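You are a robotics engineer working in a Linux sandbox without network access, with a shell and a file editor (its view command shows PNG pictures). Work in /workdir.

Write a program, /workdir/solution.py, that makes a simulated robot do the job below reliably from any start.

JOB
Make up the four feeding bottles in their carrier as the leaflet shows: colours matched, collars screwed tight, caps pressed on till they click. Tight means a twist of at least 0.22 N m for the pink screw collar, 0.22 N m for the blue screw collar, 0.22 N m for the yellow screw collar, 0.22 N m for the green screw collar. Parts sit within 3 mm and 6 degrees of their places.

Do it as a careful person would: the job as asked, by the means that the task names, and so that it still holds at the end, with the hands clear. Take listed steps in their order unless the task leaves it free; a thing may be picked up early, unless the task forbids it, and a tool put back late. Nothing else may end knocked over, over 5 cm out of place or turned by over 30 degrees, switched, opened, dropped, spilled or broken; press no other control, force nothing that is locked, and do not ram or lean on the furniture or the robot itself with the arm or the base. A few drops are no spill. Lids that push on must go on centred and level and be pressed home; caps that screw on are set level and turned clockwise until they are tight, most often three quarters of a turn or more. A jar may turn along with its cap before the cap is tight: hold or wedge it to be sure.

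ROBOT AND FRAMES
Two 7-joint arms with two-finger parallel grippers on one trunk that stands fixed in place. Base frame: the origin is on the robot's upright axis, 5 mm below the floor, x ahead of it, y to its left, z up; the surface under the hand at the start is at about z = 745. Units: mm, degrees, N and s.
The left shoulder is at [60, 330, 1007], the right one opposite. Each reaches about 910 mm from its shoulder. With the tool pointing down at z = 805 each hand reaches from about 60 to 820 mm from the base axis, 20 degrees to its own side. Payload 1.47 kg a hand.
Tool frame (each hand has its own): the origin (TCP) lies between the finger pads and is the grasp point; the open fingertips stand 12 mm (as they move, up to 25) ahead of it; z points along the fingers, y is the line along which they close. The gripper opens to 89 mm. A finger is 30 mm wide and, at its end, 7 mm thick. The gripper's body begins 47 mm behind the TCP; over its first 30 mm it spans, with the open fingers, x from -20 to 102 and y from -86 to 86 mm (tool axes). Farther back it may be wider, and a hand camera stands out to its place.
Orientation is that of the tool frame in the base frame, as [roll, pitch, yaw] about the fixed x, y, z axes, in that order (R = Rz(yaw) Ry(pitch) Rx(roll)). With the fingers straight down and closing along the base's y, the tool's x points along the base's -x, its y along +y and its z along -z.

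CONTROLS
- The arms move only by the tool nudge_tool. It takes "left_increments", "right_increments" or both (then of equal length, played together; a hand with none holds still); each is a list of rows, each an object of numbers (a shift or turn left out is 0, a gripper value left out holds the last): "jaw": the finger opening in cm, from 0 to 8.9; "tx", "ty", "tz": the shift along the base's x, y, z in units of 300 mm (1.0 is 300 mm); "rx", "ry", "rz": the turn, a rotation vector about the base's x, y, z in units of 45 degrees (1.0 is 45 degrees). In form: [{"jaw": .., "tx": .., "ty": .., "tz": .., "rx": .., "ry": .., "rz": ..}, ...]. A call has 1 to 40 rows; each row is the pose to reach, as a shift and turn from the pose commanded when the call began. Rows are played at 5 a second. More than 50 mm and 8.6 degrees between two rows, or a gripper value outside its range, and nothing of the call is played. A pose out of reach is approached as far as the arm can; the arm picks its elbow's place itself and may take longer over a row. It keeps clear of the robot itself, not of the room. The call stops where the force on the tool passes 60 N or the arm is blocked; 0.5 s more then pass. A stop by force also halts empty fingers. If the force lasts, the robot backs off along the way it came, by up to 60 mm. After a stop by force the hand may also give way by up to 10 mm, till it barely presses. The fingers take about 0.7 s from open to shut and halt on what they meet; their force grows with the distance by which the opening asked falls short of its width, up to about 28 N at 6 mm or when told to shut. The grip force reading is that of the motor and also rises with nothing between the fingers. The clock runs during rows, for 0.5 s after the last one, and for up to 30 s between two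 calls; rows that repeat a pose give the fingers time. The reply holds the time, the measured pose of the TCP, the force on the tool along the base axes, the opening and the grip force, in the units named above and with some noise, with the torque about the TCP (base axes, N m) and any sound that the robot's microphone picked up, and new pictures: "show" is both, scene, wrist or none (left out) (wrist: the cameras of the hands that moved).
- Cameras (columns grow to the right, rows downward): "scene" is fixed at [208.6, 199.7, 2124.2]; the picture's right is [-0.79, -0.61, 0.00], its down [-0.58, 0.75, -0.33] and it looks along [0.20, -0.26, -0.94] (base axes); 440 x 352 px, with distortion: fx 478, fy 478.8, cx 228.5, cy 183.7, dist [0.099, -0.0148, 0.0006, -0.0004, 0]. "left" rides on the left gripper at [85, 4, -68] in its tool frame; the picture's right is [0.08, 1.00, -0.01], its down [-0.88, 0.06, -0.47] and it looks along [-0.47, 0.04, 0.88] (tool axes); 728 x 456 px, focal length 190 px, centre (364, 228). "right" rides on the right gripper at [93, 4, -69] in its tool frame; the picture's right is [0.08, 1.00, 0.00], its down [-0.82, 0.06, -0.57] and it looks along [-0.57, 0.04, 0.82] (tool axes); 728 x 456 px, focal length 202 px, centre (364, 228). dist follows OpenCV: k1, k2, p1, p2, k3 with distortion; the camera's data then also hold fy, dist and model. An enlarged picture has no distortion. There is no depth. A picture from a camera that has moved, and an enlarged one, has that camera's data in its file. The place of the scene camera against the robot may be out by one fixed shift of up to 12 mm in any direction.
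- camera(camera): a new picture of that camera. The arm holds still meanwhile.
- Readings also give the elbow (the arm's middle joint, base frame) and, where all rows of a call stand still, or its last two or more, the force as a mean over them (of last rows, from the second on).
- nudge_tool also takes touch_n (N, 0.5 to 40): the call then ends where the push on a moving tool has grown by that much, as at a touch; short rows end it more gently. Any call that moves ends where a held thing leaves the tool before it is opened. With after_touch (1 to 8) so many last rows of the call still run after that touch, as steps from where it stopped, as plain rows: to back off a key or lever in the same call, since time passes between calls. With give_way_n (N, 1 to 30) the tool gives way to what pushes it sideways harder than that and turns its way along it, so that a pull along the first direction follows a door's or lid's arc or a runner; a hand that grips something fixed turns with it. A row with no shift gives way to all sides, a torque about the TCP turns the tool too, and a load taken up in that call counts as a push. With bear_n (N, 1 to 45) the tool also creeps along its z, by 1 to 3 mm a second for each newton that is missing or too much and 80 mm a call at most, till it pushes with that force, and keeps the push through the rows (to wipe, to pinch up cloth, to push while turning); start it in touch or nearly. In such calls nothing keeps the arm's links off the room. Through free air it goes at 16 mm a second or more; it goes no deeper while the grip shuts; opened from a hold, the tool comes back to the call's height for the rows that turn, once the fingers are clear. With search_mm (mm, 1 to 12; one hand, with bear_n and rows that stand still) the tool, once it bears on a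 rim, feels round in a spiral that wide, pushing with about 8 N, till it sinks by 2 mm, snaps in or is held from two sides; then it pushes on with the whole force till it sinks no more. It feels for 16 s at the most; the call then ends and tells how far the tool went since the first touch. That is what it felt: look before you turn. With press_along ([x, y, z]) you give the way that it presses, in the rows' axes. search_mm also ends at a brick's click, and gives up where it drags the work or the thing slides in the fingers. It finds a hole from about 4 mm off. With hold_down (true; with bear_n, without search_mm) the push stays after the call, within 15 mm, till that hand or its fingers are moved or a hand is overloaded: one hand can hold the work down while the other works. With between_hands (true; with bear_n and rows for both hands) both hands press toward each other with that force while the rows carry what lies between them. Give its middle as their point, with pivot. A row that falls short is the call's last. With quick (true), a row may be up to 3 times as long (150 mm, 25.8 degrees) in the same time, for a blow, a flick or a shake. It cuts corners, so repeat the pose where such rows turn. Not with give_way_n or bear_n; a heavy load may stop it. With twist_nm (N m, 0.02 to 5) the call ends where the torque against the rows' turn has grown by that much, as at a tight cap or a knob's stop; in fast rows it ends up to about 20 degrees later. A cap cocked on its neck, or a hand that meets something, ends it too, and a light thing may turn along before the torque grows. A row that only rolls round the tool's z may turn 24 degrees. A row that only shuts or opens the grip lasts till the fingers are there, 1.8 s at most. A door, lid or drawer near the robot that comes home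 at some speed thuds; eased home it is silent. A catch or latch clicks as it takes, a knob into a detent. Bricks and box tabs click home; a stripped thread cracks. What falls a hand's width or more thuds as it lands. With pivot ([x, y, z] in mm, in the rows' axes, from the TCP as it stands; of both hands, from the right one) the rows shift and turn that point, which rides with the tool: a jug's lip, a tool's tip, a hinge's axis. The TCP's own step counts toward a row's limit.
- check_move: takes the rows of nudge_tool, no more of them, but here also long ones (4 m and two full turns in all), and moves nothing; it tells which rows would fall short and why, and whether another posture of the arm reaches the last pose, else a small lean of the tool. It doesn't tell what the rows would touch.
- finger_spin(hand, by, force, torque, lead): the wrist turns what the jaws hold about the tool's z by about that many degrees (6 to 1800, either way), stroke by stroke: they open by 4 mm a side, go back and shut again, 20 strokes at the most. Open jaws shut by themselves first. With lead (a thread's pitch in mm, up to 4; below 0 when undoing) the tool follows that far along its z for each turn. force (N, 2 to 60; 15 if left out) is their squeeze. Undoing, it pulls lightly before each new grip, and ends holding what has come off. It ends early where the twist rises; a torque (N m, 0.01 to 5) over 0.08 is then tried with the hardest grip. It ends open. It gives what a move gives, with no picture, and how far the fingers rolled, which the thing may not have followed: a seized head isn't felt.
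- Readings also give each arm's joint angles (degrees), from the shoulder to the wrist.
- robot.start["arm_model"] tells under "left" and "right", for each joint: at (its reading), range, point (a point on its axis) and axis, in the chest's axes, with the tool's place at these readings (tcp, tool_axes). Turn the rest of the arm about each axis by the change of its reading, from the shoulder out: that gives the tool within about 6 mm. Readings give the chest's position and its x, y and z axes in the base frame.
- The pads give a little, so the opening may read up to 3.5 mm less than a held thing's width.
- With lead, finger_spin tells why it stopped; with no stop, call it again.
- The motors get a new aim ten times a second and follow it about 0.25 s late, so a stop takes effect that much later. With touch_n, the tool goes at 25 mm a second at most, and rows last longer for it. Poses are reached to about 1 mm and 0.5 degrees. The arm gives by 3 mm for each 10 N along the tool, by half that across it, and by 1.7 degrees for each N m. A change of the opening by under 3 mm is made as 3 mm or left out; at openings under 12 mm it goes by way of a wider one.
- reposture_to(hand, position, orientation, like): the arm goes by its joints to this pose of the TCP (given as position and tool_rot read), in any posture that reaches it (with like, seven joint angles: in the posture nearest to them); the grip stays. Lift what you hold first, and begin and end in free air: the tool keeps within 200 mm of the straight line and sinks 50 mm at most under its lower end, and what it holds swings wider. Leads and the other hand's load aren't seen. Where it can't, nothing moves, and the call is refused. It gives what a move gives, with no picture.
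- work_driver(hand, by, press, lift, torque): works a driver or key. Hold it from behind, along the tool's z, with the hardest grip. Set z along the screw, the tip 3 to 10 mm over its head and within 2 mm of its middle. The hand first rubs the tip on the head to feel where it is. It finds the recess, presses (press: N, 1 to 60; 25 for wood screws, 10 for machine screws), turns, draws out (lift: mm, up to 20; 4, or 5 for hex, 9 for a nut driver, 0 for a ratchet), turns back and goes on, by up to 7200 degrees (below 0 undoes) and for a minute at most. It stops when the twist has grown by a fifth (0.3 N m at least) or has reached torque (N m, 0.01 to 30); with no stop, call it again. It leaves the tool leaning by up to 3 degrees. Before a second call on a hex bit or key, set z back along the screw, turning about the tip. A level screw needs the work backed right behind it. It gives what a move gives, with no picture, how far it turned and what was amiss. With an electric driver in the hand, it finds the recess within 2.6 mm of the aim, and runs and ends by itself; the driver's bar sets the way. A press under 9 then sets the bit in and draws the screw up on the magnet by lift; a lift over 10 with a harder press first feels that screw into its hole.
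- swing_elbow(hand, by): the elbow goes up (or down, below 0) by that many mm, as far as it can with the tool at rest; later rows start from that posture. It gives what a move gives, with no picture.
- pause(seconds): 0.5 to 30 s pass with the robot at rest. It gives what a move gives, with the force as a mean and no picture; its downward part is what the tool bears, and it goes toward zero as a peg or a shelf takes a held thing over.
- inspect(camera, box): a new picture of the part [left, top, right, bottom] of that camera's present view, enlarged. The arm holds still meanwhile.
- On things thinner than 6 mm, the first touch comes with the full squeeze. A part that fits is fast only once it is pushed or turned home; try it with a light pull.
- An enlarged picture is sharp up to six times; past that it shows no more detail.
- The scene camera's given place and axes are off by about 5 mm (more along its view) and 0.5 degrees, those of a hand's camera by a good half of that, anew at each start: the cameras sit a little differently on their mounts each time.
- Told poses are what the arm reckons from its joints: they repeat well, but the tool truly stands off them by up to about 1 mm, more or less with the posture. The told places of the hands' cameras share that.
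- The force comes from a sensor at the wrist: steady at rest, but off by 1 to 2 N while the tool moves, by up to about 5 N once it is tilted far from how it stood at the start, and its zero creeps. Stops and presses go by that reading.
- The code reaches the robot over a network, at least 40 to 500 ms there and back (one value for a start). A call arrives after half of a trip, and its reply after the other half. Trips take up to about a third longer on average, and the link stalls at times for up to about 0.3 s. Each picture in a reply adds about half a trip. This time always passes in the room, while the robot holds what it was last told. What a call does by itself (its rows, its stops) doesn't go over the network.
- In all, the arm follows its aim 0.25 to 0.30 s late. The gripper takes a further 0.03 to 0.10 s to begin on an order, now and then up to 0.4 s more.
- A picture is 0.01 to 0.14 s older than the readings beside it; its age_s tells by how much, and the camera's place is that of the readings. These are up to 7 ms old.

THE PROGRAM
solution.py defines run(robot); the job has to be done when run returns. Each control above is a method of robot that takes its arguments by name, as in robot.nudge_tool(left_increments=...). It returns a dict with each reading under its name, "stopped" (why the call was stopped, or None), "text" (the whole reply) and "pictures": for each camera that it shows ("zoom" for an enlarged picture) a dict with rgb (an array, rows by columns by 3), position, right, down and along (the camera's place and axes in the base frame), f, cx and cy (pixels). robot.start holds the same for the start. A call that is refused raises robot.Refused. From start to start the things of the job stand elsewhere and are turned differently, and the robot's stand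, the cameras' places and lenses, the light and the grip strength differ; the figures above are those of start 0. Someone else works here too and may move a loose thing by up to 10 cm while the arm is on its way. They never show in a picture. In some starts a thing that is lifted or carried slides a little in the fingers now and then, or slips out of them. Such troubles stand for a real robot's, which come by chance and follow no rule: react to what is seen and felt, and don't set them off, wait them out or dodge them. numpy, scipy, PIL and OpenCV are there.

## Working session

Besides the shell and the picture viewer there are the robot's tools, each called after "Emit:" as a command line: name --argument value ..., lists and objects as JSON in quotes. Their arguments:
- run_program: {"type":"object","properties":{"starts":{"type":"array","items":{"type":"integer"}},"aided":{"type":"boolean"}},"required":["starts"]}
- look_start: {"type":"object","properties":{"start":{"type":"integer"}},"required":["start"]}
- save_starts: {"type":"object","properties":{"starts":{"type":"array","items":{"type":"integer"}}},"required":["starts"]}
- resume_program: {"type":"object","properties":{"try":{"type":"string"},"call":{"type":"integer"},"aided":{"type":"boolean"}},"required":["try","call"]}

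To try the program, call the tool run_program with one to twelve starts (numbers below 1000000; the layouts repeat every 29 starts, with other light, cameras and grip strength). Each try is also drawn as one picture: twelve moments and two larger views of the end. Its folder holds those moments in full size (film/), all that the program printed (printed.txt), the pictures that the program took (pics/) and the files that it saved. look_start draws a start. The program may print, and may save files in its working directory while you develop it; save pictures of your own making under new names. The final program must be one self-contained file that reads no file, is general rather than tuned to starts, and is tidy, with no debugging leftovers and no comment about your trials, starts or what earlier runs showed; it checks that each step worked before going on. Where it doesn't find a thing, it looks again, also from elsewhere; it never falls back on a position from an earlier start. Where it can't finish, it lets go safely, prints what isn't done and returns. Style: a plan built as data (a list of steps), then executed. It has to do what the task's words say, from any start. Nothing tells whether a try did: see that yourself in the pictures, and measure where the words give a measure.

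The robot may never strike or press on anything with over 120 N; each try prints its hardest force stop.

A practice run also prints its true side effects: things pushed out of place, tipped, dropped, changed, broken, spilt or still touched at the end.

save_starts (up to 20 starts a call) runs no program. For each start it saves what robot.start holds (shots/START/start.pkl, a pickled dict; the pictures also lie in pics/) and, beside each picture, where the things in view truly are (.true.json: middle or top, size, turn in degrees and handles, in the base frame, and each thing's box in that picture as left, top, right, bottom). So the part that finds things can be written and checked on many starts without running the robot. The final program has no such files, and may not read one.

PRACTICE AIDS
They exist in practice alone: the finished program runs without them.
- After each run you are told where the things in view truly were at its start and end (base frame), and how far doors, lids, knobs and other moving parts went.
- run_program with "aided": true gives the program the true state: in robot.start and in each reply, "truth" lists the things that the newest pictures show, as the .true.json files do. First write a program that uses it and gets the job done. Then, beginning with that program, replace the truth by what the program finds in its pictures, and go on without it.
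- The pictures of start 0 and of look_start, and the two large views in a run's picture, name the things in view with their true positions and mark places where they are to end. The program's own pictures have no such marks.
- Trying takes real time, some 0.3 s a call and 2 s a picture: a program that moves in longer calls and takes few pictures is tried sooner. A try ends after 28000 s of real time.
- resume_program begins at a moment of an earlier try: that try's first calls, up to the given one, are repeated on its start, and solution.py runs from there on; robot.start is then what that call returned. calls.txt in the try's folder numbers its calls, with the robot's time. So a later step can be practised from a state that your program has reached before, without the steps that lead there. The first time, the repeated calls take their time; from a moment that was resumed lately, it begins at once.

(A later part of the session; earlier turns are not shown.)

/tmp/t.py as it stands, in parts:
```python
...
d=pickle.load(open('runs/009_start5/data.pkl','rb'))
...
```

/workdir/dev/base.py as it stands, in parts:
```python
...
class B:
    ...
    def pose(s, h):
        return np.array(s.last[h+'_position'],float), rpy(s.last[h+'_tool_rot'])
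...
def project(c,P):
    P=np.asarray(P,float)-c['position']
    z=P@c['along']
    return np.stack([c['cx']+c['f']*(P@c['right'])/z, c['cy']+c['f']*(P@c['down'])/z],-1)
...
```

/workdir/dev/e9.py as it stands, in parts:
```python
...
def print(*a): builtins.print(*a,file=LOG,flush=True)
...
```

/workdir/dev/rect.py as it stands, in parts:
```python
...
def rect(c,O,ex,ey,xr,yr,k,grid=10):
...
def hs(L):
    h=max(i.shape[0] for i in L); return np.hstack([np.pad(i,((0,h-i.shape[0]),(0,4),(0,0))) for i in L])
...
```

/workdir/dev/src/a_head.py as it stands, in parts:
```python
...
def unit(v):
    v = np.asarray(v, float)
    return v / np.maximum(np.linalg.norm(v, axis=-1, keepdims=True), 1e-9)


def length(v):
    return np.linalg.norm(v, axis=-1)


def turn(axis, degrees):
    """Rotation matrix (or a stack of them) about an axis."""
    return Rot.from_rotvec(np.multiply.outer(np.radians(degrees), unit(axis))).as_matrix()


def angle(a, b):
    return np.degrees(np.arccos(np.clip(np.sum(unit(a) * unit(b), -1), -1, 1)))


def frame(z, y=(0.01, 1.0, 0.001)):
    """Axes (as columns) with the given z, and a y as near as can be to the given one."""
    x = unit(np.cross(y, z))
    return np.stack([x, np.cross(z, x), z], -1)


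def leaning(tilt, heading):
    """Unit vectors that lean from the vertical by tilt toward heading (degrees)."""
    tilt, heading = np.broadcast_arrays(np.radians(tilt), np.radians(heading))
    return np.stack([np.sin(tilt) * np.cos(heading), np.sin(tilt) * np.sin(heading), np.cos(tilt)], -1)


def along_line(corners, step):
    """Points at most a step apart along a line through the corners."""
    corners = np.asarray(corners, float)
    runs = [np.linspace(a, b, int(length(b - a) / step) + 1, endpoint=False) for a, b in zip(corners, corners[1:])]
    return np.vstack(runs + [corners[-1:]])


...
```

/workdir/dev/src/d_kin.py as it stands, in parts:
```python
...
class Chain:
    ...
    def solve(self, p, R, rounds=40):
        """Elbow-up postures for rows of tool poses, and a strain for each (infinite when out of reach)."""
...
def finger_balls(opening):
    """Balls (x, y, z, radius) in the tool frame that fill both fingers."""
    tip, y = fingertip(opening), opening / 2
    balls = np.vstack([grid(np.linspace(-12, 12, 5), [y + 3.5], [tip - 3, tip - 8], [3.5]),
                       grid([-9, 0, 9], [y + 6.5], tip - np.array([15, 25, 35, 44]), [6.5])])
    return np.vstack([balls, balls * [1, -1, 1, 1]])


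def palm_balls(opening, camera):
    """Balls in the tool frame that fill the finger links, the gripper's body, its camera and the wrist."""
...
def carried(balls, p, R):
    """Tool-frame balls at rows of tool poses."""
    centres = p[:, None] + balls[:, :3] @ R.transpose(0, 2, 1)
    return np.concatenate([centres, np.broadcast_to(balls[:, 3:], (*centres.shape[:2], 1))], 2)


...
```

View /workdir/pics/a.png

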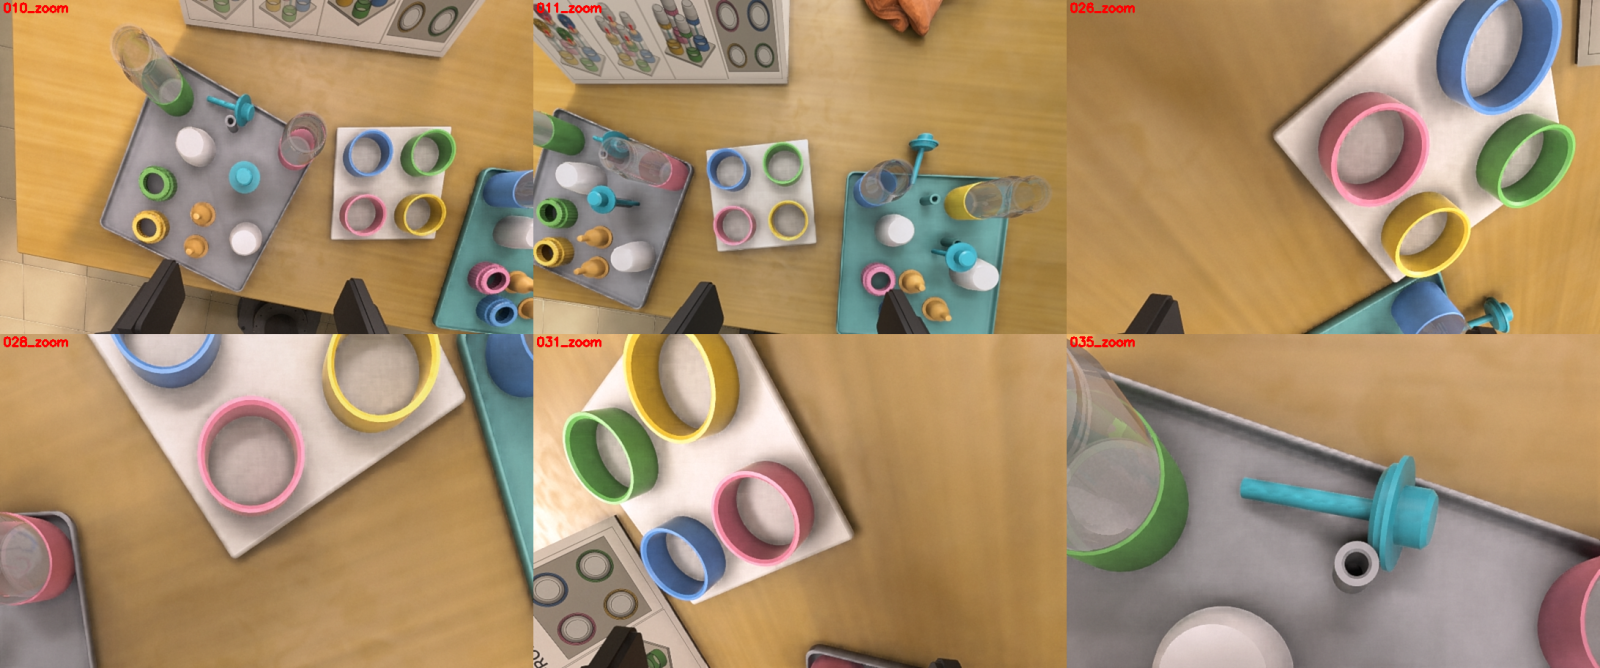

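```bash
cd /workdir
cat > dev/c1.py <<'EOF'
import sys; sys.path.insert(0,'dev')
from base import *
from rect import rect,hs
def truth(k):
    S={}
    for c in ('scene','left','right'):
        for t in json.load(open(f'shots/{k}/pics/000_{c}.true.json'))['things']: S[tuple(t['centre'][:2])]=t
    return list(S.values())
if __name__=='__main__':
  L=[]
  for k in (0,1,5,7,8,14,16,17,18,19,23,28):
    D=pickle.load(open(f'runs/012_start{k}/data.pkl','rb')); T=truth(k)
    K=T[0]; s=K['size'][0]/180; tz=K['foot_top_z'][0]
    for h in ('left','right'):
        V=[d['pic'] for d in D if d['kind']=='survey' and d['hand']==h]
        def col(P):
            P=np.array(P,float); best=None
            for v in sorted(V,key=lambda v:np.linalg.norm(v['position']+[60,0,0]-P)):
                u=project(v,P).astype(int)
                if 3<u[0]<724 and 3<u[1]<380: return np.median(v['rgb'][u[1]-2:u[1]+3,u[0]-2:u[0]+3].reshape(-1,3),0)
            return np.ones(3)
        W=col([*K['centre'][:2],tz+10])
        def hsv(c): 
            x=cv2.cvtColor((c/W)[None,None].astype(np.float32),cv2.COLOR_RGB2HSV)[0,0]; return '%3d/%.2f/%.2f'%tuple(x)
        sg=1 if h=='left' else -1
        f=lambda n,sg: [t for t in T if n in t['name'] and t['tilt']<3 and (t['centre'][1]-K['centre'][1])*sg>0]
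        te=f('latex',-1); rg=np.random.default_rng(0)
        tray=np.median([col([*(np.mean([t['centre'][:2] for t in te],0)+rg.uniform(-50,50,2)),tz+4]) for i in range(40)],0)
        print(k,h[0],W.astype(int),'tube',hsv(col(np.array(f('tube',sg)[0]['centre'])+[0,0,35])),'tray',hsv(tray),'teat',hsv(col(f('latex',sg)[0]['centre'])),'cap',hsv(col(f('cap',1)[0]['centre'])),'table',hsv(col([K['centre'][0]-125,K['centre'][1],tz])))
    if k in (0,7,16,18,23,5):
        v=[d['pic'] for d in D if d['kind']=='survey'][2 if k!=18 else 3]
        L.append(rect(v,np.array([*K['centre'][:2],tz+0.]),np.array([0,-s,0]),np.array([s,0,0]),(-450,450),(-200,350),0.85,100))
  cv2.imwrite('pics/a.png',np.vstack([hs(L[i:i+2]) for i in (0,2,4)])[...,::-1])
EOF
python3 dev/c1.py
```

```text
0 l [208 203 185] tube 182/0.58/0.96 tray 228/0.11/0.01 teat  31/0.60/0.75 cap 226/0.05/1.14 table  44/0.55/0.85
0 r [221 217 201] tube 179/0.38/1.05 tray 180/0.27/0.75 teat  33/0.60/0.68 cap  88/0.00/0.83 table  44/0.48/0.80
1 l [208 195 165] tube 188/0.56/1.11 tray 149/0.24/0.66 teat  31/0.57/0.81 cap 212/0.06/1.25 table  44/0.59/0.89
1 r [222 213 187] tube 184/0.49/1.07 tray 170/0.28/0.81 teat  34/0.57/0.72 cap 226/0.16/0.01 table  44/0.54/0.92
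5 l [193 197 180] tube 189/0.48/1.10 tray 171/0.32/0.74 teat  36/0.60/0.82 cap 230/0.05/1.31 table  46/0.47/0.67
5 r [196 198 180] tube 188/0.56/1.07 tray 179/0.29/0.83 teat  38/0.46/1.20 cap 246/0.09/0.01 table  48/0.61/0.61
7 l [255 247 248] tube 188/0.46/0.97 tray 169/0.29/0.58 teat  31/0.60/1.00 cap 172/0.03/1.03 table  26/0.45/0.85
7 r [227 200 199] tube 188/0.63/0.93 tray 172/0.33/0.74 teat  35/0.58/0.94 cap 182/0.12/0.01 table  34/0.45/0.80
8 l [223 236 209] tube 184/0.47/0.97 tray 176/0.31/0.65 teat  33/0.57/0.89 cap 221/0.05/1.11 table  41/0.36/0.76
8 r [215 228 203] tube 183/0.45/1.00 tray 180/0.26/0.74 teat  34/0.62/0.71 cap 269/0.11/0.00 table  41/0.34/0.79
14 l [207 199 204] tube 192/0.56/1.15 tray 173/0.30/0.78 teat  39/0.63/0.81 cap 237/0.04/1.24 table  34/0.40/0.81
14 r [197 190 189] tube 193/0.60/1.27 tray 191/0.30/0.89 teat  40/0.49/1.28 cap 187/0.04/0.01 table  34/0.46/0.80
16 l [217 200 190] tube 193/0.56/1.13 tray 204/0.12/0.01 teat  38/0.58/0.93 cap 219/0.08/1.18 table  39/0.45/0.87
16 r [211 203 196] tube 193/0.44/1.21 tray 173/0.25/0.78 teat  37/0.57/0.85 cap 250/0.04/0.98 table  38/0.41/0.96
17 l [215 210 188] tube 182/0.53/1.03 tray 181/0.37/0.77 teat  33/0.71/0.69 cap 230/0.13/1.36 table  18/0.42/0.75
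17 r [214 223 199] tube 181/0.60/0.84 tray 179/0.33/0.78 teat  34/0.67/0.82 cap 162/0.02/0.80 table  19/0.47/0.72
18 l [162 169 152] tube 183/0.52/1.18 tray 155/0.26/0.65 teat  31/0.48/1.32 cap 213/0.03/1.08 table  27/0.42/0.99
18 r [177 182 163] tube 182/0.64/1.15 tray 175/0.26/0.70 teat  31/0.51/1.03 cap 254/0.10/0.01 table  27/0.44/0.79
19 l [208 195 174] tube 177/0.53/0.90 tray 162/0.31/0.62 teat  35/0.61/0.93 cap 217/0.05/1.25 table  31/0.27/0.92
19 r [211 215 200] tube 179/0.54/0.99 tray 184/0.29/0.82 teat  36/0.60/0.86 cap 255/0.07/0.00 table  31/0.29/0.83
23 l [214 208 192] tube 180/0.56/0.96 tray 152/0.31/0.51 teat  30/0.57/0.74 cap 205/0.02/0.92 table  22/0.27/0.66
23 r [224 221 210] tube 182/0.50/1.05 tray 170/0.30/0.60 teat  30/0.57/0.79 cap 227/0.06/0.00 table  22/0.30/0.68
28 l [185 193 199] tube 190/0.46/1.26 tray  24/0.07/0.01 teat  34/0.58/1.04 cap 204/0.01/1.28 table  28/0.42/1.14
28 r [175 176 176] tube 189/0.62/1.18 tray 181/0.29/0.83 teat  34/0.58/0.87 cap   0/0.01/0.01 table  30/0.52/1.13
```

View /workdir/pics/a.png

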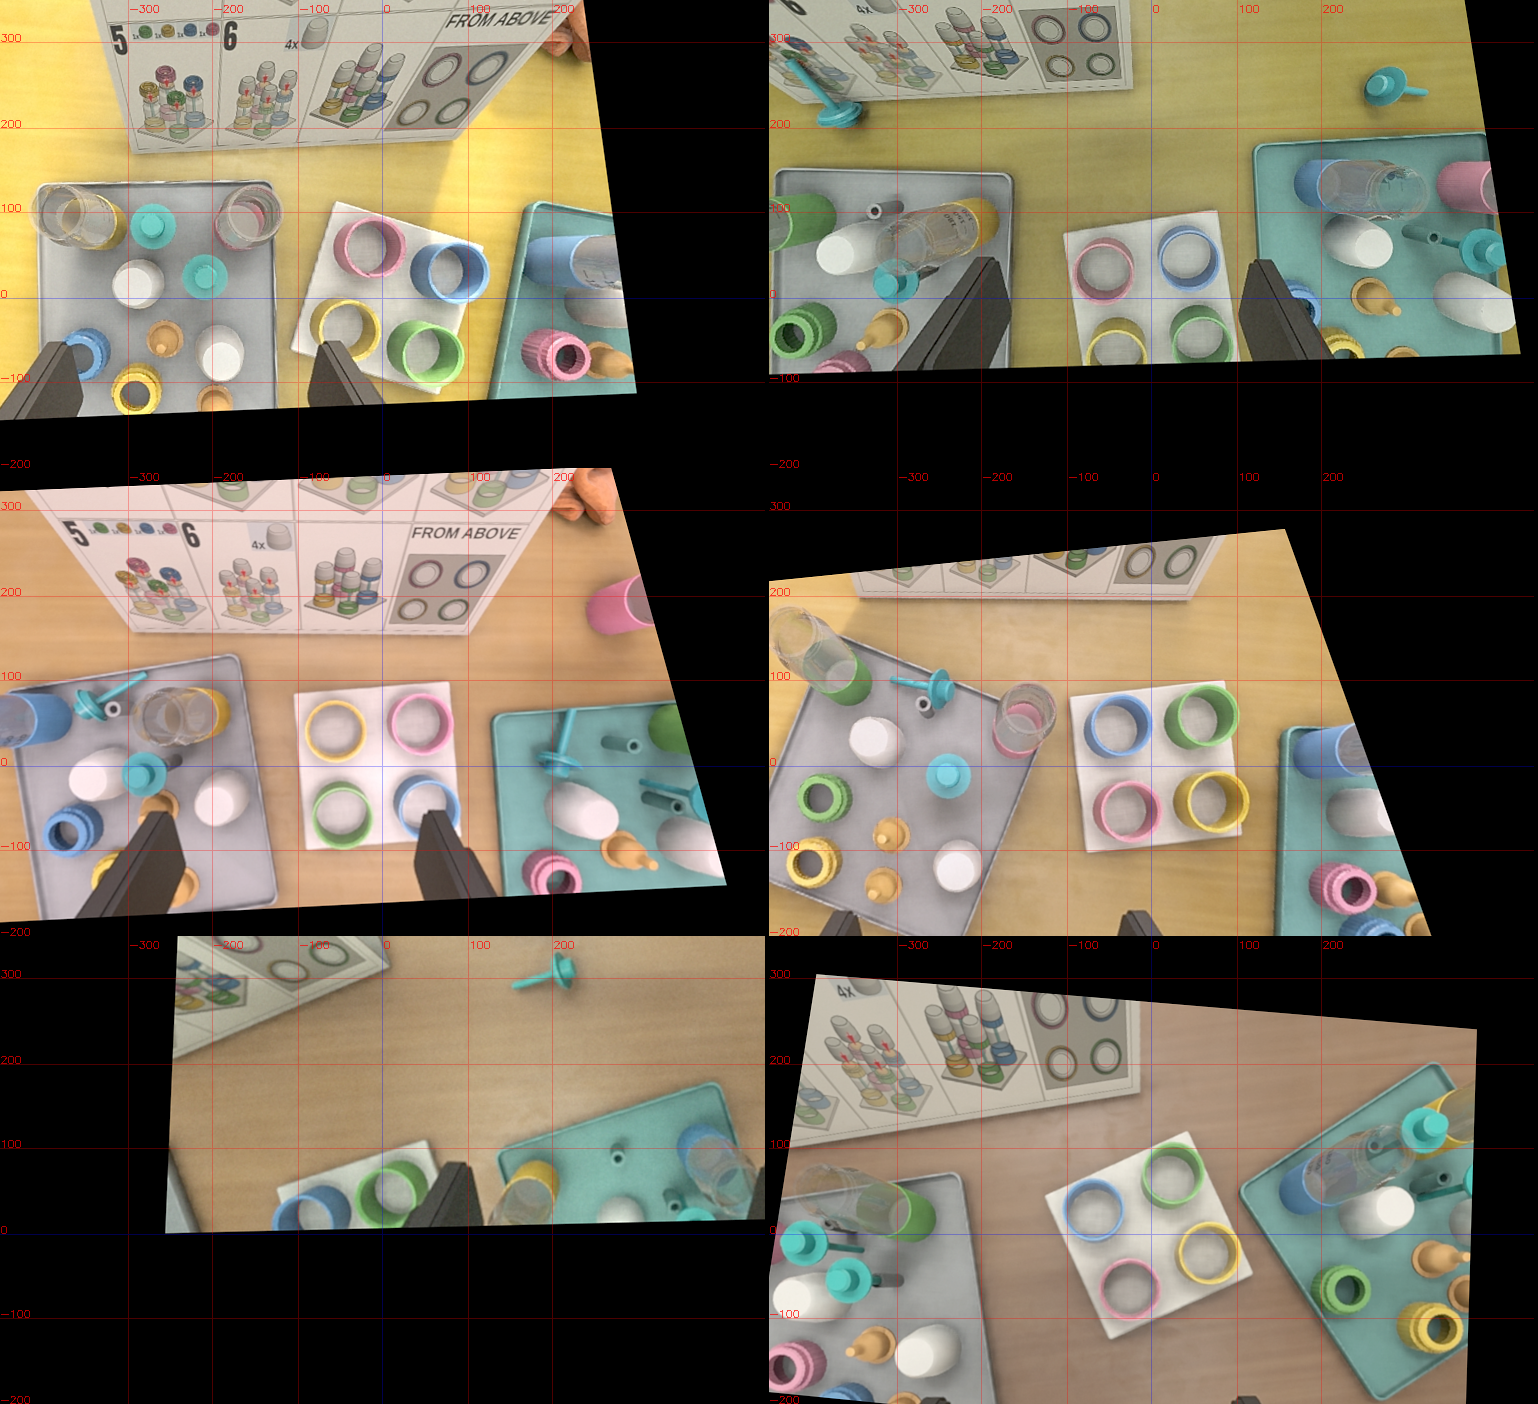

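```bash
cd /workdir && cat > dev/src/b_parts.py <<'EOF'

# ---------------------------------------------------------------- the parts

@dataclass(frozen=True)
class Kind:
    """A round part at its nominal size, with z measured from its foot."""
    name: str
    profile: tuple          # (radius, z) round its opaque cross-section, going up on the outside
    core: tuple             # (radius, z) of a circle that shows its colour from any side
    tilts: tuple = ()       # the tilts at which it can lie when it is not upright
    clear: tuple = ()       # (radius, z) up the outside of a see-through portion


BOTTLE = Kind("bottle", ((25.2, 0), (27.5, 2.5), (27.5, 46), (26, 46), (25, 4)), (26.5, 23), (90, 180),
              ((26.3, 46), (26.3, 85), (21.3, 95), (21.3, 110), (18.2, 110), (18.2, 100)))
TUBE = Kind("tube", ((0, 0), (4, 0), (4, 56), (15.5, 56), (17.7, 58.5), (17.7, 61.5), (21.2, 61.5), (21.2, 64),
                     (10.5, 64), (10.5, 74.5), (9, 76), (0, 76)), (11, 63), (75, 86, 112, 135, 157, 180))
TEAT = Kind("teat", ((12, 0), (20.5, 0), (20.5, 2.5), (15.7, 2.5), (15.7, 16), (12, 20), (6, 25), (5.3, 27.5),
                     (5.8, 32), (4.4, 36.5), (0, 38), (0, 20), (12, 15)), (10, 8), (113, 180))
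COLLAR = Kind("collar", ((22.7, 0), (27, 0), (27, 16), (24, 16), (24, 21.5), (22.5, 23), (16.5, 23), (16.5, 20),
                         (22.7, 20)), (23, 16), (90, 180))
CAP = Kind("cap", ((24.6, 0), (26.6, 0), (26.6, 10), (17, 41), (0, 41), (0, 39), (15, 39), (24.6, 10)), (14, 22),
           (90, 107, 180))
RING = Kind("ring", ((29.5, 0), (33, 0), (33, 26), (29.5, 26)), (31, 20))
POST = Kind("post", ((4.6, 0), (8, 0), (8, 30), (4.6, 30)), (7, 15))

HUES = {"pink": 340, "blue": 212, "green": 102, "yellow": 45, "latex": 33, "teal": 186}
COLOURS = ("pink", "blue", "green", "yellow")
PLATE, PITCH, TRAY_FLOOR, TRAY_RIM = 10, 46, 4, 12
TRAY, LEAFLET, LEAFLET_LEAN = (290, 275), (390, 290), 30


@dataclass(eq=False)
class Part:
    kind: Kind
    foot: np.ndarray
    axis: np.ndarray
    size: float
    colour: str = None
    match: float = 0.0      # the share of its outline that the latest pictures showed

    def at(self, z):
        """The point of its axis at a nominal height above its foot."""
        return self.foot + self.axis * z * self.size

    @property
    def middle(self):
        return self.at(height(self.kind) / 2)

    @property
    def tilt(self):
        return angle(self.axis, Z)

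    def cloud(self):
        return self.foot + skin(self.kind) * self.size @ frame(self.axis).T

    def moved(self, shift, lean=(0, 0)):
        """A copy shifted, and leant about its middle by two angles in degrees."""
        axis = unit(frame(self.axis) @ [*np.radians(lean), 1])
        return replace(self, foot=self.middle + shift - axis * length(self.middle - self.foot), axis=axis)

    def hides(self, points, eye):
        """Which points this part hides from an eye."""
        axes = frame(self.axis) / self.size
        return hidden(self.kind, (points - self.foot) @ axes, (eye - self.foot) @ axes)


def height(kind):
    return max(z for _, z in kind.profile + kind.clear)


def rest_height(kind, tilt):
    """Nominal height of a part's foot above the floor that it lies on at a tilt."""
    return -min(z * np.cos(np.radians(tilt)) - r * np.sin(np.radians(tilt)) for r, z in kind.profile + kind.clear)


def circle(radius, step):
    return leaning(90, np.linspace(0, 360, int(2 * np.pi * radius / step) + 1, endpoint=False))


@lru_cache(None)
def skin(kind):
    return np.vstack([circle(r, 3) * r + Z * z for line in (kind.profile, kind.clear) if line
                      for r, z in along_line(line, 3)])


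@lru_cache(None)
def section(kind):
    """The opaque cross-section as a mask at four cells a millimetre, indexed by z and radius."""
    mask = np.zeros((500, 160), np.uint8)
    cv2.fillPoly(mask, [np.int32(np.round(np.array(kind.profile) * 4 + [0, 4]))], 1)
    return cv2.erode(mask, np.ones((3, 3))) > 0


def hidden(kind, points, eye):
    """Which points lie behind a part as seen from an eye, all in the part's own frame."""
    rays = points[:, None] + unit(eye - points)[:, None] * np.arange(1, 130, 1.2)[:, None]
    z = np.clip(rays[..., 2] * 4 + 4.5, 0, 499).astype(int)
    r = np.minimum(np.hypot(rays[..., 0], rays[..., 1]) * 4 + 0.5, 159).astype(int)
    return section(kind)[z, r].any(1)


def outline(kind, eye):
    """Points and tangents of the rims and flanks that show to an eye at (x, 0, z) in the part's frame."""
    points, tangents = [], []
    for line in (kind.profile + kind.profile[:2], kind.clear):
        line = np.reshape(line, (-1, 2))
        for before, (r, z), after in zip(line, line[1:], line[2:]):
            runs = unit([(r, z) - before, after - (r, z)])
            ring = circle(r, 2)
            facing = np.outer(ring[:, 0] * eye[0] - r, runs[:, 1]) - runs[:, 0] * (eye[2] - z) > 0
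            shows = facing.any(1) & (r > 0) & ((angle(*runs) > 44) | ~facing.all(1))
            points.append(ring[shows] * r + Z * z)
            tangents.append(np.cross(Z, ring[shows]))
            graze = (r + runs[0, 0] * (eye[2] - z) / (runs[0, 1] + 1e-9)) / (eye[0] + 1e-9)
            for side in (1, -1) if abs(graze) < 0.97 else ():
                plane = np.array([[graze, side * np.sqrt(1 - graze ** 2), 0], Z])
                points.append(along_line([before, (r, z)], 1.5)[1:-1] @ plane)
                tangents.append(np.tile(runs[0] @ plane, (len(points[-1]), 1)))
    points, tangents = np.vstack(points), np.vstack(tangents)
    shown = ~hidden(kind, points, np.asarray(eye, float))
    return points[shown], tangents[shown]


@lru_cache(None)
def outlines(kind):
    """Forty outline points and tangents for every five degrees between the part's axis and the eye."""
    table = []
    for eye in leaning(np.arange(2.5, 185, 5), 0) * 350 + Z * height(kind) / 2:
        points, tangents = outline(kind, np.abs(eye) * [1, 0, np.sign(eye[2])])
        picks = np.linspace(0, len(points) - 1, 40).astype(int)
        table.append((points[picks], tangents[picks]))
    return np.float32(table)

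EOF
cat > dev/src/c_vision.py <<'EOF'

# ---------------------------------------------------------------- seeing

@dataclass
class Lens:
    """What has been learnt about a hand camera: the error of its mount and its colour cast."""
    error: np.ndarray = field(default_factory=lambda: np.zeros(6))
    gain: np.ndarray = field(default_factory=lambda: np.ones(3))


def edge_field(rgb):
    """Edges as complex numbers: the angle is twice that of the edge's normal, size 1 is barely visible."""
    rgb = cv2.GaussianBlur(rgb, (0, 0), 0.8)
    slope = (cv2.Sobel(rgb, -1, 1, 0) + 1j * cv2.Sobel(rgb, -1, 0, 1)) / 8
    edges = (slope ** 2).mean(-1)
    return (edges / (2.5 * np.median(np.abs(edges)) + (0.3 + rgb.mean(-1) / 200) ** 2)).astype(np.complex64)


def soften(edges, blur):
    edges = edges / (np.abs(edges) + 4)
    return cv2.GaussianBlur(edges.real, (0, 0), blur) + 1j * cv2.GaussianBlur(edges.imag, (0, 0), blur)


class View:
    """One picture with its camera; pixels are complex numbers (column + i row)."""

    def __init__(self, picture, lens, blinds=()):
        self.lens, self.rgb, self.f = lens, np.float32(picture["rgb"]), picture["f"]
        self.centre = complex(picture["cx"] - 0.5, picture["cy"] - 0.5)
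        self.told = np.array(picture["position"]), np.array([picture[k] for k in ("right", "down", "along")]).T
        self.open = np.pad(np.ones(np.subtract(self.rgb.shape[:2], 6), np.float32), 3)
        for *point, radius in blinds:
            if (point - self.eye) @ self.axes[:, 2] > 1.5 * radius:
                rim = self.pixels(point + circle(1, 0.5) * (radius + 1.5) @ frame(unit(point - self.eye)).T)
                cv2.fillConvexPoly(self.open, np.int32(np.c_[rim.real, rim.imag]), 0)
        self.edges = edge_field(self.rgb) * self.open

    @property
    def eye(self):
        return self.told[0] + self.told[1] @ self.lens.error[:3]

    @property
    def axes(self):
        return self.told[1] @ Rot.from_rotvec(self.lens.error[3:], degrees=True).as_matrix()

    def pixels(self, points):
        local = (points - self.eye.astype(points.dtype)) @ self.axes.astype(points.dtype)
        return self.centre + self.f * (local[..., 0] + 1j * local[..., 1]) / np.maximum(local[..., 2], 1)

    def read(self, image, pixels):
        rows, columns = image.shape[:2]
        return image[np.clip(pixels.imag + 0.5, 0, rows - 1).astype(int),
                     np.clip(pixels.real + 0.5, 0, columns - 1).astype(int)]

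    def trust(self, points):
        """How well the picture shows each point: best from close by, not at all where it is blind."""
        return self.read(self.open, self.pixels(points)) * (300 / length(points - self.eye)) ** 4

    def hsv(self):
        return cv2.split(cv2.cvtColor(cv2.blur(self.rgb, (3, 3)) * np.float32(self.lens.gain), cv2.COLOR_RGB2HSV))

    def likeness(self, colour):
        """How much each pixel looks like a colour, or like white for None."""
        hue, saturation, value = self.hsv()
        if colour is None:
            return np.exp(-(saturation / 0.22) ** 2) * value / np.percentile(value, 99.5)
        off = (hue - HUES[colour] + 180) % 360 - 180
        return np.exp(-(off / 28) ** 2) * np.tanh((saturation / 0.42) ** 2) * np.minimum(value / 40, 1)


def facing(foot, axis, eye):
    """Axes of a part (or of a stack of poses) with x toward an eye."""
    return frame(axis, np.cross(axis, eye - foot) + 1e-6)


class Trace:
    """One part's outline in one view, with the picture's edges sampled across it."""

    STEP = 0.15

    def __init__(self, view, part, cover, reach):
        axes = facing(part.foot, part.axis, view.eye)
        local, tangents = outline(part.kind, (view.eye - part.foot) @ axes / part.size)
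        points = part.foot + local * part.size @ axes.T
        shown = view.read(view.open, view.pixels(points)) > 0
        for other in cover:
            shown[shown] = ~other.hides(points[shown], view.eye)
        self.view, self.side, self.local, points = view, axes[:, 1], local[shown], points[shown]
        self.pixels = view.pixels(points)
        across = unit(np.cross(tangents[shown] @ axes.T, points - view.eye))
        normal = 1j * (view.pixels(points + 0.1 * tangents[shown] @ axes.T) - self.pixels) + 1e-9
        self.normal = normal * ((view.pixels(points + across) - self.pixels) / normal).real
        self.peaks = self.edge_peaks(int(reach / self.STEP))

    def edge_peaks(self, count):
        """Strength (0 to 1) of the edges that run along the outline, at each step across it."""
        if not len(self.pixels):
            return np.zeros((0, 2 * count + 1), np.float32)
        at = np.complex64(self.pixels[:, None] + self.normal[:, None] * self.STEP * np.arange(-count - 1, count + 2))
        edges = cv2.remap(self.view.edges[..., None].view(np.float32), at[..., None].view(np.float32), None,
                          cv2.INTER_CUBIC).view(np.complex64)[..., 0]
        power = np.maximum((edges * (np.abs(self.normal) / self.normal)[:, None] ** 2).real - 0.6 * np.abs(edges), 0)
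        peak = (power[:, 1:-1] > power[:, :-2]) & (power[:, 1:-1] >= power[:, 2:])
        return np.float32(peak * (power / (power + 0.6))[:, 1:-1])

    def offsets(self, part):
        """How far, across itself, the outline moves when the part takes another pose."""
        points = part.foot + self.local * part.size @ frame(part.axis, self.side).T
        return ((self.view.pixels(points) - self.pixels) / self.normal).real


def spread_peaks(peaks, blur):
    """Each peak widened to a bell, keeping the highest where bells overlap."""
    out = peaks.copy()
    for k in range(1, min(int(2.5 * blur / Trace.STEP) + 1, peaks.shape[1])):
        bell = np.float32(np.exp(-0.5 * (k * Trace.STEP / blur) ** 2))
        np.maximum(out[:, k:], peaks[:, :-k] * bell, out=out[:, k:])
        np.maximum(out[:, :-k], peaks[:, k:] * bell, out=out[:, :-k])
    return out


def fit(views, posed, spread, cover=()):
    """Lay outlines on the pictures' edges.

    posed(values) gives the parts for some free values, each expected within about its spread of zero.
    Returns the parts at the best values, each with its match.
    """
    spread, x, random = np.array(spread, float), np.zeros(len(spread)), np.random.default_rng(0)
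    grain = max(0.3, 0.6 * min(length(posed(x)[0].foot - view.eye) / view.f for view in views))
    for reach, blurs in ((12, (4, 3, 2, 1.5, 1)), (4, (1.5, 1)), (4, ())):
        parts = posed(x * spread)
        traces = [(i, Trace(view, part, [*cover, *(p for p in parts if p is not part)], reach))
                  for view in views for i, part in enumerate(parts)]
        peaks = np.vstack([trace.peaks for _, trace in traces])
        if len(peaks) < 15:
            return [replace(part, match=0.0) for part in parts]
        nudged = [posed((x + 0.01 * e) * spread) for e in np.eye(len(x))]
        J = np.array([np.concatenate([trace.offsets(n[i]) for i, trace in traces]) for n in nudged]).T * 100
        across = (np.arange(peaks.shape[1]) - peaks.shape[1] // 2) * Trace.STEP
        step, scatter = np.zeros(len(x)), np.eye(len(x)) * (reach / 12) ** 3
        for blur in blurs:
            tries = np.vstack([step, random.multivariate_normal(step, scatter, 150 * len(x))])
            few = slice(None, None, len(peaks) // 300 + 1)
            table = np.pad(spread_peaks(peaks[few], min(blur * grain, 2))[:, 1:-1], ((0, 0), (1, 1)))
            cells = np.clip((tries @ J[few].T - across[0]) / Trace.STEP + 0.5, 0, len(across) - 1).astype(int)
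            score = table[np.arange(len(table)), cells].mean(1) - 0.004 * ((x + tries) ** 2).sum(1)
            best = tries[np.argsort(-score)[:8 * len(x)]]
            step, scatter = best[0], np.atleast_2d(np.cov(best.T)) + 1e-4 * np.eye(len(x))
        for _ in range(8):
            pull = peaks * np.exp(-0.5 * ((across - (J @ step)[:, None]) / (1.3 * grain)) ** 2)
            weight, target = pull.max(1), across[pull.argmax(1)]
            step = np.linalg.solve(J.T * weight @ J + 2 * np.eye(len(x)), J.T * weight @ target - 2 * x)
        x = x + step
    owner = np.concatenate([np.full(len(trace.peaks), i) for i, trace in traces])
    return [replace(part, match=weight[owner == i].sum() / max((owner == i).sum(), 15))
            for i, part in enumerate(posed(x * spread))]


def refit(views, part, shift, lean=0.01, cover=()):
    """Fit one part's place and lean, given how far each may be off."""
    return fit(views, lambda v: [part.moved(v[:3], v[3:])], [*shift, lean, lean], cover)[0]


def colour_share(views, maps, points):
    """The mean of per-view likeness maps at points, weighted by how well each view shows them."""
    trust = np.array([view.trust(points) for view in views])
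    seen = np.array([view.read(image, view.pixels(points)) for view, image in zip(views, maps)])
    return (trust * seen).sum(0) / (trust.sum(0) + 0.02)


def core_points(kind, size, foot, axis):
    ring = (circle(1, 1.1) * kind.core[0] + Z * kind.core[1]) * size
    return foot[..., None, :] + ring @ np.swapaxes(frame(axis), -1, -2)


def search(views, kind, size, colour, spots, tilts, count):
    """The likeliest poses of a kind of part that rests at one of the tilts over one of the spots."""
    maps = [view.likeness(colour) if kind is not POST else view.open for view in views]
    feet, axes = [], []
    for tilt in tilts:
        heads = leaning(tilt, np.linspace(0, 360, int(45 * np.sin(np.radians(tilt))) + 1, endpoint=False))
        cores = spots + Z * size * (rest_height(kind, tilt) + kind.core[1] * heads[0, 2])
        share = colour_share(views, maps, core_points(kind, size, cores - Z * size * kind.core[1], Z)).mean(1)
        cores = cores[np.argsort(-share)[:int(20000 / len(heads) ** 0.85)]]
        feet.append((cores[:, None] - heads * size * kind.core[1]).reshape(-1, 3))
        axes.append(np.tile(heads, (len(cores), 1)))
    feet, axes = np.vstack(feet), np.vstack(axes)
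    middles = feet + axes * size * height(kind) / 2
    total, weight = np.zeros(len(feet)), np.full(len(feet), 0.05)
    for view in views:
        trust = view.trust(middles)
        near = trust > 0.1
        table = outlines(kind)[(angle(axes[near], view.eye - middles[near]) / 5).astype(int)]
        table = table @ np.float32(size * facing(feet[near], axes[near], view.eye).transpose(0, 2, 1))[:, None]
        points = np.float32(feet[near])[:, None] + table[:, 0]
        pixels = view.pixels(points)
        run = view.pixels(points + table[:, 1]) - pixels + 1e-6
        total[near] -= trust[near] * (view.read(soften(view.edges, 1.0), pixels) * np.conj(run) / run).real.mean(1)
        weight[near] += trust[near] * view.read(view.open, pixels).mean(1)
    score = total / weight * np.sqrt(colour_share(views, maps, core_points(kind, size, feet, axes)).mean(1))
    found = []
    for _ in range(count):
        i = score.argmax()
        found.append(Part(kind, feet[i], axes[i], size, colour, score[i]))
        score[(length(middles - middles[i]) < 15) & (axes @ axes[i] > 0.85)] = -1
    return found


CELL, CHART = 3.0, ((120, 1170), (-750, 750))


def chart(views, z, draw):
    """A plan of the level z, as the mean over views of draw(view, its pixels of the plan's cells)."""
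    x, y = np.meshgrid(np.arange(*CHART[0], CELL), np.arange(*CHART[1], CELL))
    points = np.dstack([x, y, np.full_like(x, z)])
    trust = [cv2.erode(view.trust(points), np.ones((5, 5))) for view in views]
    return sum(t * draw(view, view.pixels(points)) for t, view in zip(trust, views)) / (sum(trust) + 0.01)


def draw_edges(view, pixels):
    flat = cv2.remap(cv2.blur(view.rgb, (2, 2)), np.float32(pixels.real + 0.5), np.float32(pixels.imag + 0.5),
                     cv2.INTER_LINEAR, borderMode=cv2.BORDER_REFLECT)
    return soften(edge_field(flat), 0.5)


def stamp_on(plan, points, weights, yaws, allowed=True):
    """Best score, place and yaw of a pattern of weighted points on a plan; complex weights are edges."""
    half, best = int(length(points).max() / CELL) + 2, (-np.inf,)
    for yaw in yaws:
        cells = np.round(points @ turn(Z, yaw)[:2, :2].T / CELL).astype(int) + half
        stamp = np.zeros((2 * half + 1,) * 2, np.complex64)
        np.add.at(stamp, (cells[:, 1], cells[:, 0]), weights * np.exp(2j * np.radians(yaw) * np.iscomplexobj(weights)))
        score = allowed * sum(cv2.filter2D(np.float32(part(plan)), -1, part(stamp), borderType=cv2.BORDER_CONSTANT)
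                              for part in (np.real, np.imag)) / np.abs(weights).sum()
        row, column = np.unravel_index(score.argmax(), score.shape)
        if score[row, column] > best[0]:
            best = score[row, column], np.array([CHART[0][0] + column * CELL, CHART[1][0] + row * CELL]), yaw
    return best


@dataclass
class Carrier:
    centre: np.ndarray      # on the table
    yaw: float
    size: float
    match: float = 0.0

    def rings(self):
        feet = self.centre + self.size * (leaning(90, self.yaw + 45 + 90 * np.arange(4)) * PITCH * 2 ** 0.5 + Z * PLATE)
        return [Part(RING, foot, Z, self.size) for foot in feet]

    def refit(self, views, shift, yaw, size=1e-5, cover=()):
        rings = fit(views, lambda v: Carrier(self.centre + v[:3], self.yaw + v[3], self.size + v[4]).rings(),
                    [*shift, yaw, size], cover)
        across, size = rings[0].foot - rings[1].foot, rings[0].size
        return Carrier(np.mean([ring.foot for ring in rings], 0) - Z * PLATE * size,
                       np.degrees(np.arctan2(across[1], across[0])), size, np.mean([ring.match for ring in rings]))


def spot_carrier(views, table, sizes):
    """The carrier's four rings in whichever view shows them best, for a guess of the table's height."""
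    out, best = circle(31, 3), []
    for view, size in product(views, sizes):
        plan = chart([view], table + size * (PLATE + height(RING)), draw_edges)
        points = np.vstack([ring.foot + out * 31.2 * size for ring in Carrier(0 * Z, 0, size).rings()])
        score, place, yaw = stamp_on(plan, points[:, :2], np.tile((out @ [1, 1j, 0]) ** 2, 4), range(-45, 45, 5))
        best.append((score, Carrier(np.array([*place, table]), yaw, size, score), view))
    return max(best, key=lambda b: b[0])[1:]

EOF
cat > dev/load.py <<'EOF'
import glob,pickle,json,time,sys
exec(''.join(open(f).read() for f in sorted(glob.glob('/workdir/dev/src/*.py'))))
np.set_printoptions(precision=2,suppress=True,linewidth=200)
KS=(0,1,5,7,8,14,16,17,18,19,23,28)
def truth(k):
    S={}
    for c in ('scene','left','right'):
        for t in json.load(open(f'/workdir/shots/{k}/pics/000_{c}.true.json'))['things']: S[tuple(t['centre'][:2])]=t
    return list(S.values())
def data(k):
    D=pickle.load(open(f'/workdir/runs/012_start{k}/data.pkl','rb')); L={h:Lens() for h in('left','right')}
    for d in D:
        if 'pic' in d:
            b=np.vstack([finger_balls(d['opening']),palm_balls(d['opening'],np.array([90,4,-68.]))])
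            d['view']=View(d['pic'],L[d['hand']],carried(b,d['p'][None],d['R'][None])[0])
    return D,L
def draw(v,parts,cover=(),k=1):
    im=np.uint8(v.rgb*(0.6+0.4*v.open[...,None]))[...,::-1].copy()
    if k>1: im=cv2.resize(im,None,fx=k,fy=k,interpolation=cv2.INTER_CUBIC)
    for p in parts:
        t=Trace(v,p,[*cover,*[q for q in parts if q is not p]],0.6)
        for u,w in zip((t.pixels+0.5+0.5j)*k,t.peaks.max(1)):
            cv2.circle(im,(int(u.real),int(u.imag)),0 if k==1 else 1,(0,0,255) if w>0.3 else (255,0,0),-1)
    return im
def mont(ims,n,name='a',w=1600):
    ims=list(ims)
    while len(ims)%n: ims.append(ims[0]*0)
    M=np.vstack([np.hstack(ims[i:i+n]) for i in range(0,len(ims),n)])
    if M.shape[1]>w: M=cv2.resize(M,None,fx=w/M.shape[1],fy=w/M.shape[1],interpolation=cv2.INTER_AREA)
    cv2.imwrite(f'/workdir/pics/{name}.png',M)
EOF
cat > dev/v2.py <<'EOF'
exec(open('dev/load.py').read())
ims=[]
for k in KS:
    D,L=data(k); K=truth(k)[0]; t0=time.time()
    S=[d['view'] for d in D if d['kind']=='survey']
    c,v=spot_carrier(S[:4],740,(0.9,0.95,1,1.05,1.1)); t1=time.time()
    print(k,'true',K['centre'][:2],K['foot_top_z'][0],(K['yaw']+45)%90-45,round(K['size'][0]/180,3),'spot',c.centre,c.yaw,c.size,round(c.match,2),round(t1-t0,1))
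    c=c.refit([v],(3,3,0.01),3,0.03); print('    ',c.centre,round(c.yaw,1),round(c.size,3),round(c.match,2),round(time.time()-t1,1))
    if k in (16,28): continue
    for d in D:
        if d['kind']=='carrier':
            c=Carrier(np.array([*K['centre'][:2],K['foot_top_z'][0]]),K['yaw'],K['size'][0]/180).refit([d['view']],(4,4,4),1.5)
            if k in(0,7): print('       ',d['hand'],c.centre,round(c.match,2))
            if k==0: ims.append(draw(d['view'],c.rings(),k=2))
mont(ims[:2],1)
EOF
python3 dev/v2.py
```

```text
0 true [597.0, -92.0] 745.0 -17.0 1.067 spot [600. -93. 740.] -15 1.05 0.74 5.7
     [600.68 -94.07 740.  ] -17.0 1.071 0.8 0.1
        left [597.68 -92.43 744.03] 0.5
        left [598.15 -90.77 740.79] 0.43
        left [597.52 -92.27 744.55] 0.47
        right [594.95 -91.63 741.93] 0.52
        right [597.67 -90.61 742.49] 0.47
        right [598.93 -93.83 742.7 ] 0.45
1 true [713.0, -66.0] 741.0 -14.0 1.061 spot [717. -66. 740.] -15 1.05 0.68 5.6
     [717.93 -68.83 740.  ] -13.8 1.068 0.7 0.1
5 true [493.0, 119.0] 747.0 9.0 1.033 spot [492. 117. 740.] 10 1 0.77 5.3
     [492.43 118.97 740.  ] 8.6 1.031 0.8 0.1
7 true [578.0, 61.0] 741.0 4.0 1.033 spot [582.  57. 740.] 5 1 0.74 5.1
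     [581.78  59.1  740.  ] 4.4 1.026 0.77 0.1
        left [572.77  66.2  740.43] 0.52
        left [583.11  67.48 740.59] 0.47
        left [584.11  58.37 739.43] 0.48
        right [577.78  63.09 739.6 ] 0.52
        right [581.2   61.22 739.14] 0.51
        right [578.99  59.4  739.73] 0.48
8 true [610.0, -1.0] 735.0 11.0 1.028 spot [612.   0. 740.] 10 1 0.76 5.0
     [614.34  -0.28 740.  ] 11.1 1.026 0.77 0.1
14 true [635.0, 103.0] 748.0 -1.0 1.056 spot [639. 105. 740.] 0 1.05 0.78 5.3
     [640.45 104.64 740.  ] -0.7 1.077 0.76 0.1
16 true [695.0, -58.0] 734.0 7.0 1.011 spot [693. -54. 740.] 5 0.95 0.68 5.3
     [693.05 -54.58 740.  ] 6.5 0.991 0.71 0.1
17 true [501.0, 12.0] 742.0 -5.0 1.017 spot [498.   9. 740.] -5 1 0.74 5.2
     [498.24   8.97 740.  ] -5.3 1.023 0.63 0.1
18 true [440.0, 109.0] 736.0 18.0 0.944 spot [441. 108. 740.] 20 0.9 0.78 5.2
     [441.33 108.75 740.  ] 17.9 0.932 0.76 0.1
19 true [607.0, 61.0] 732.0 -6.0 0.972 spot [597.  63. 740.] -5 0.9 0.77 5.3
     [596.87  62.7  740.  ] -6.1 0.928 0.76 0.1
23 true [707.0, 93.0] 744.0 24.0 0.994 spot [705.  96. 740.] 25 0.95 0.76 5.4
     [705.89  96.94 740.  ] 24.5 1.004 0.79 0.1
28 true [650.0, 79.0] 747.0 -26.0 0.933 spot [648.  81. 740.] -25 0.95 0.79 5.4
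     [651.1   82.74 740.  ] -26.5 0.95 0.74 0.1
```

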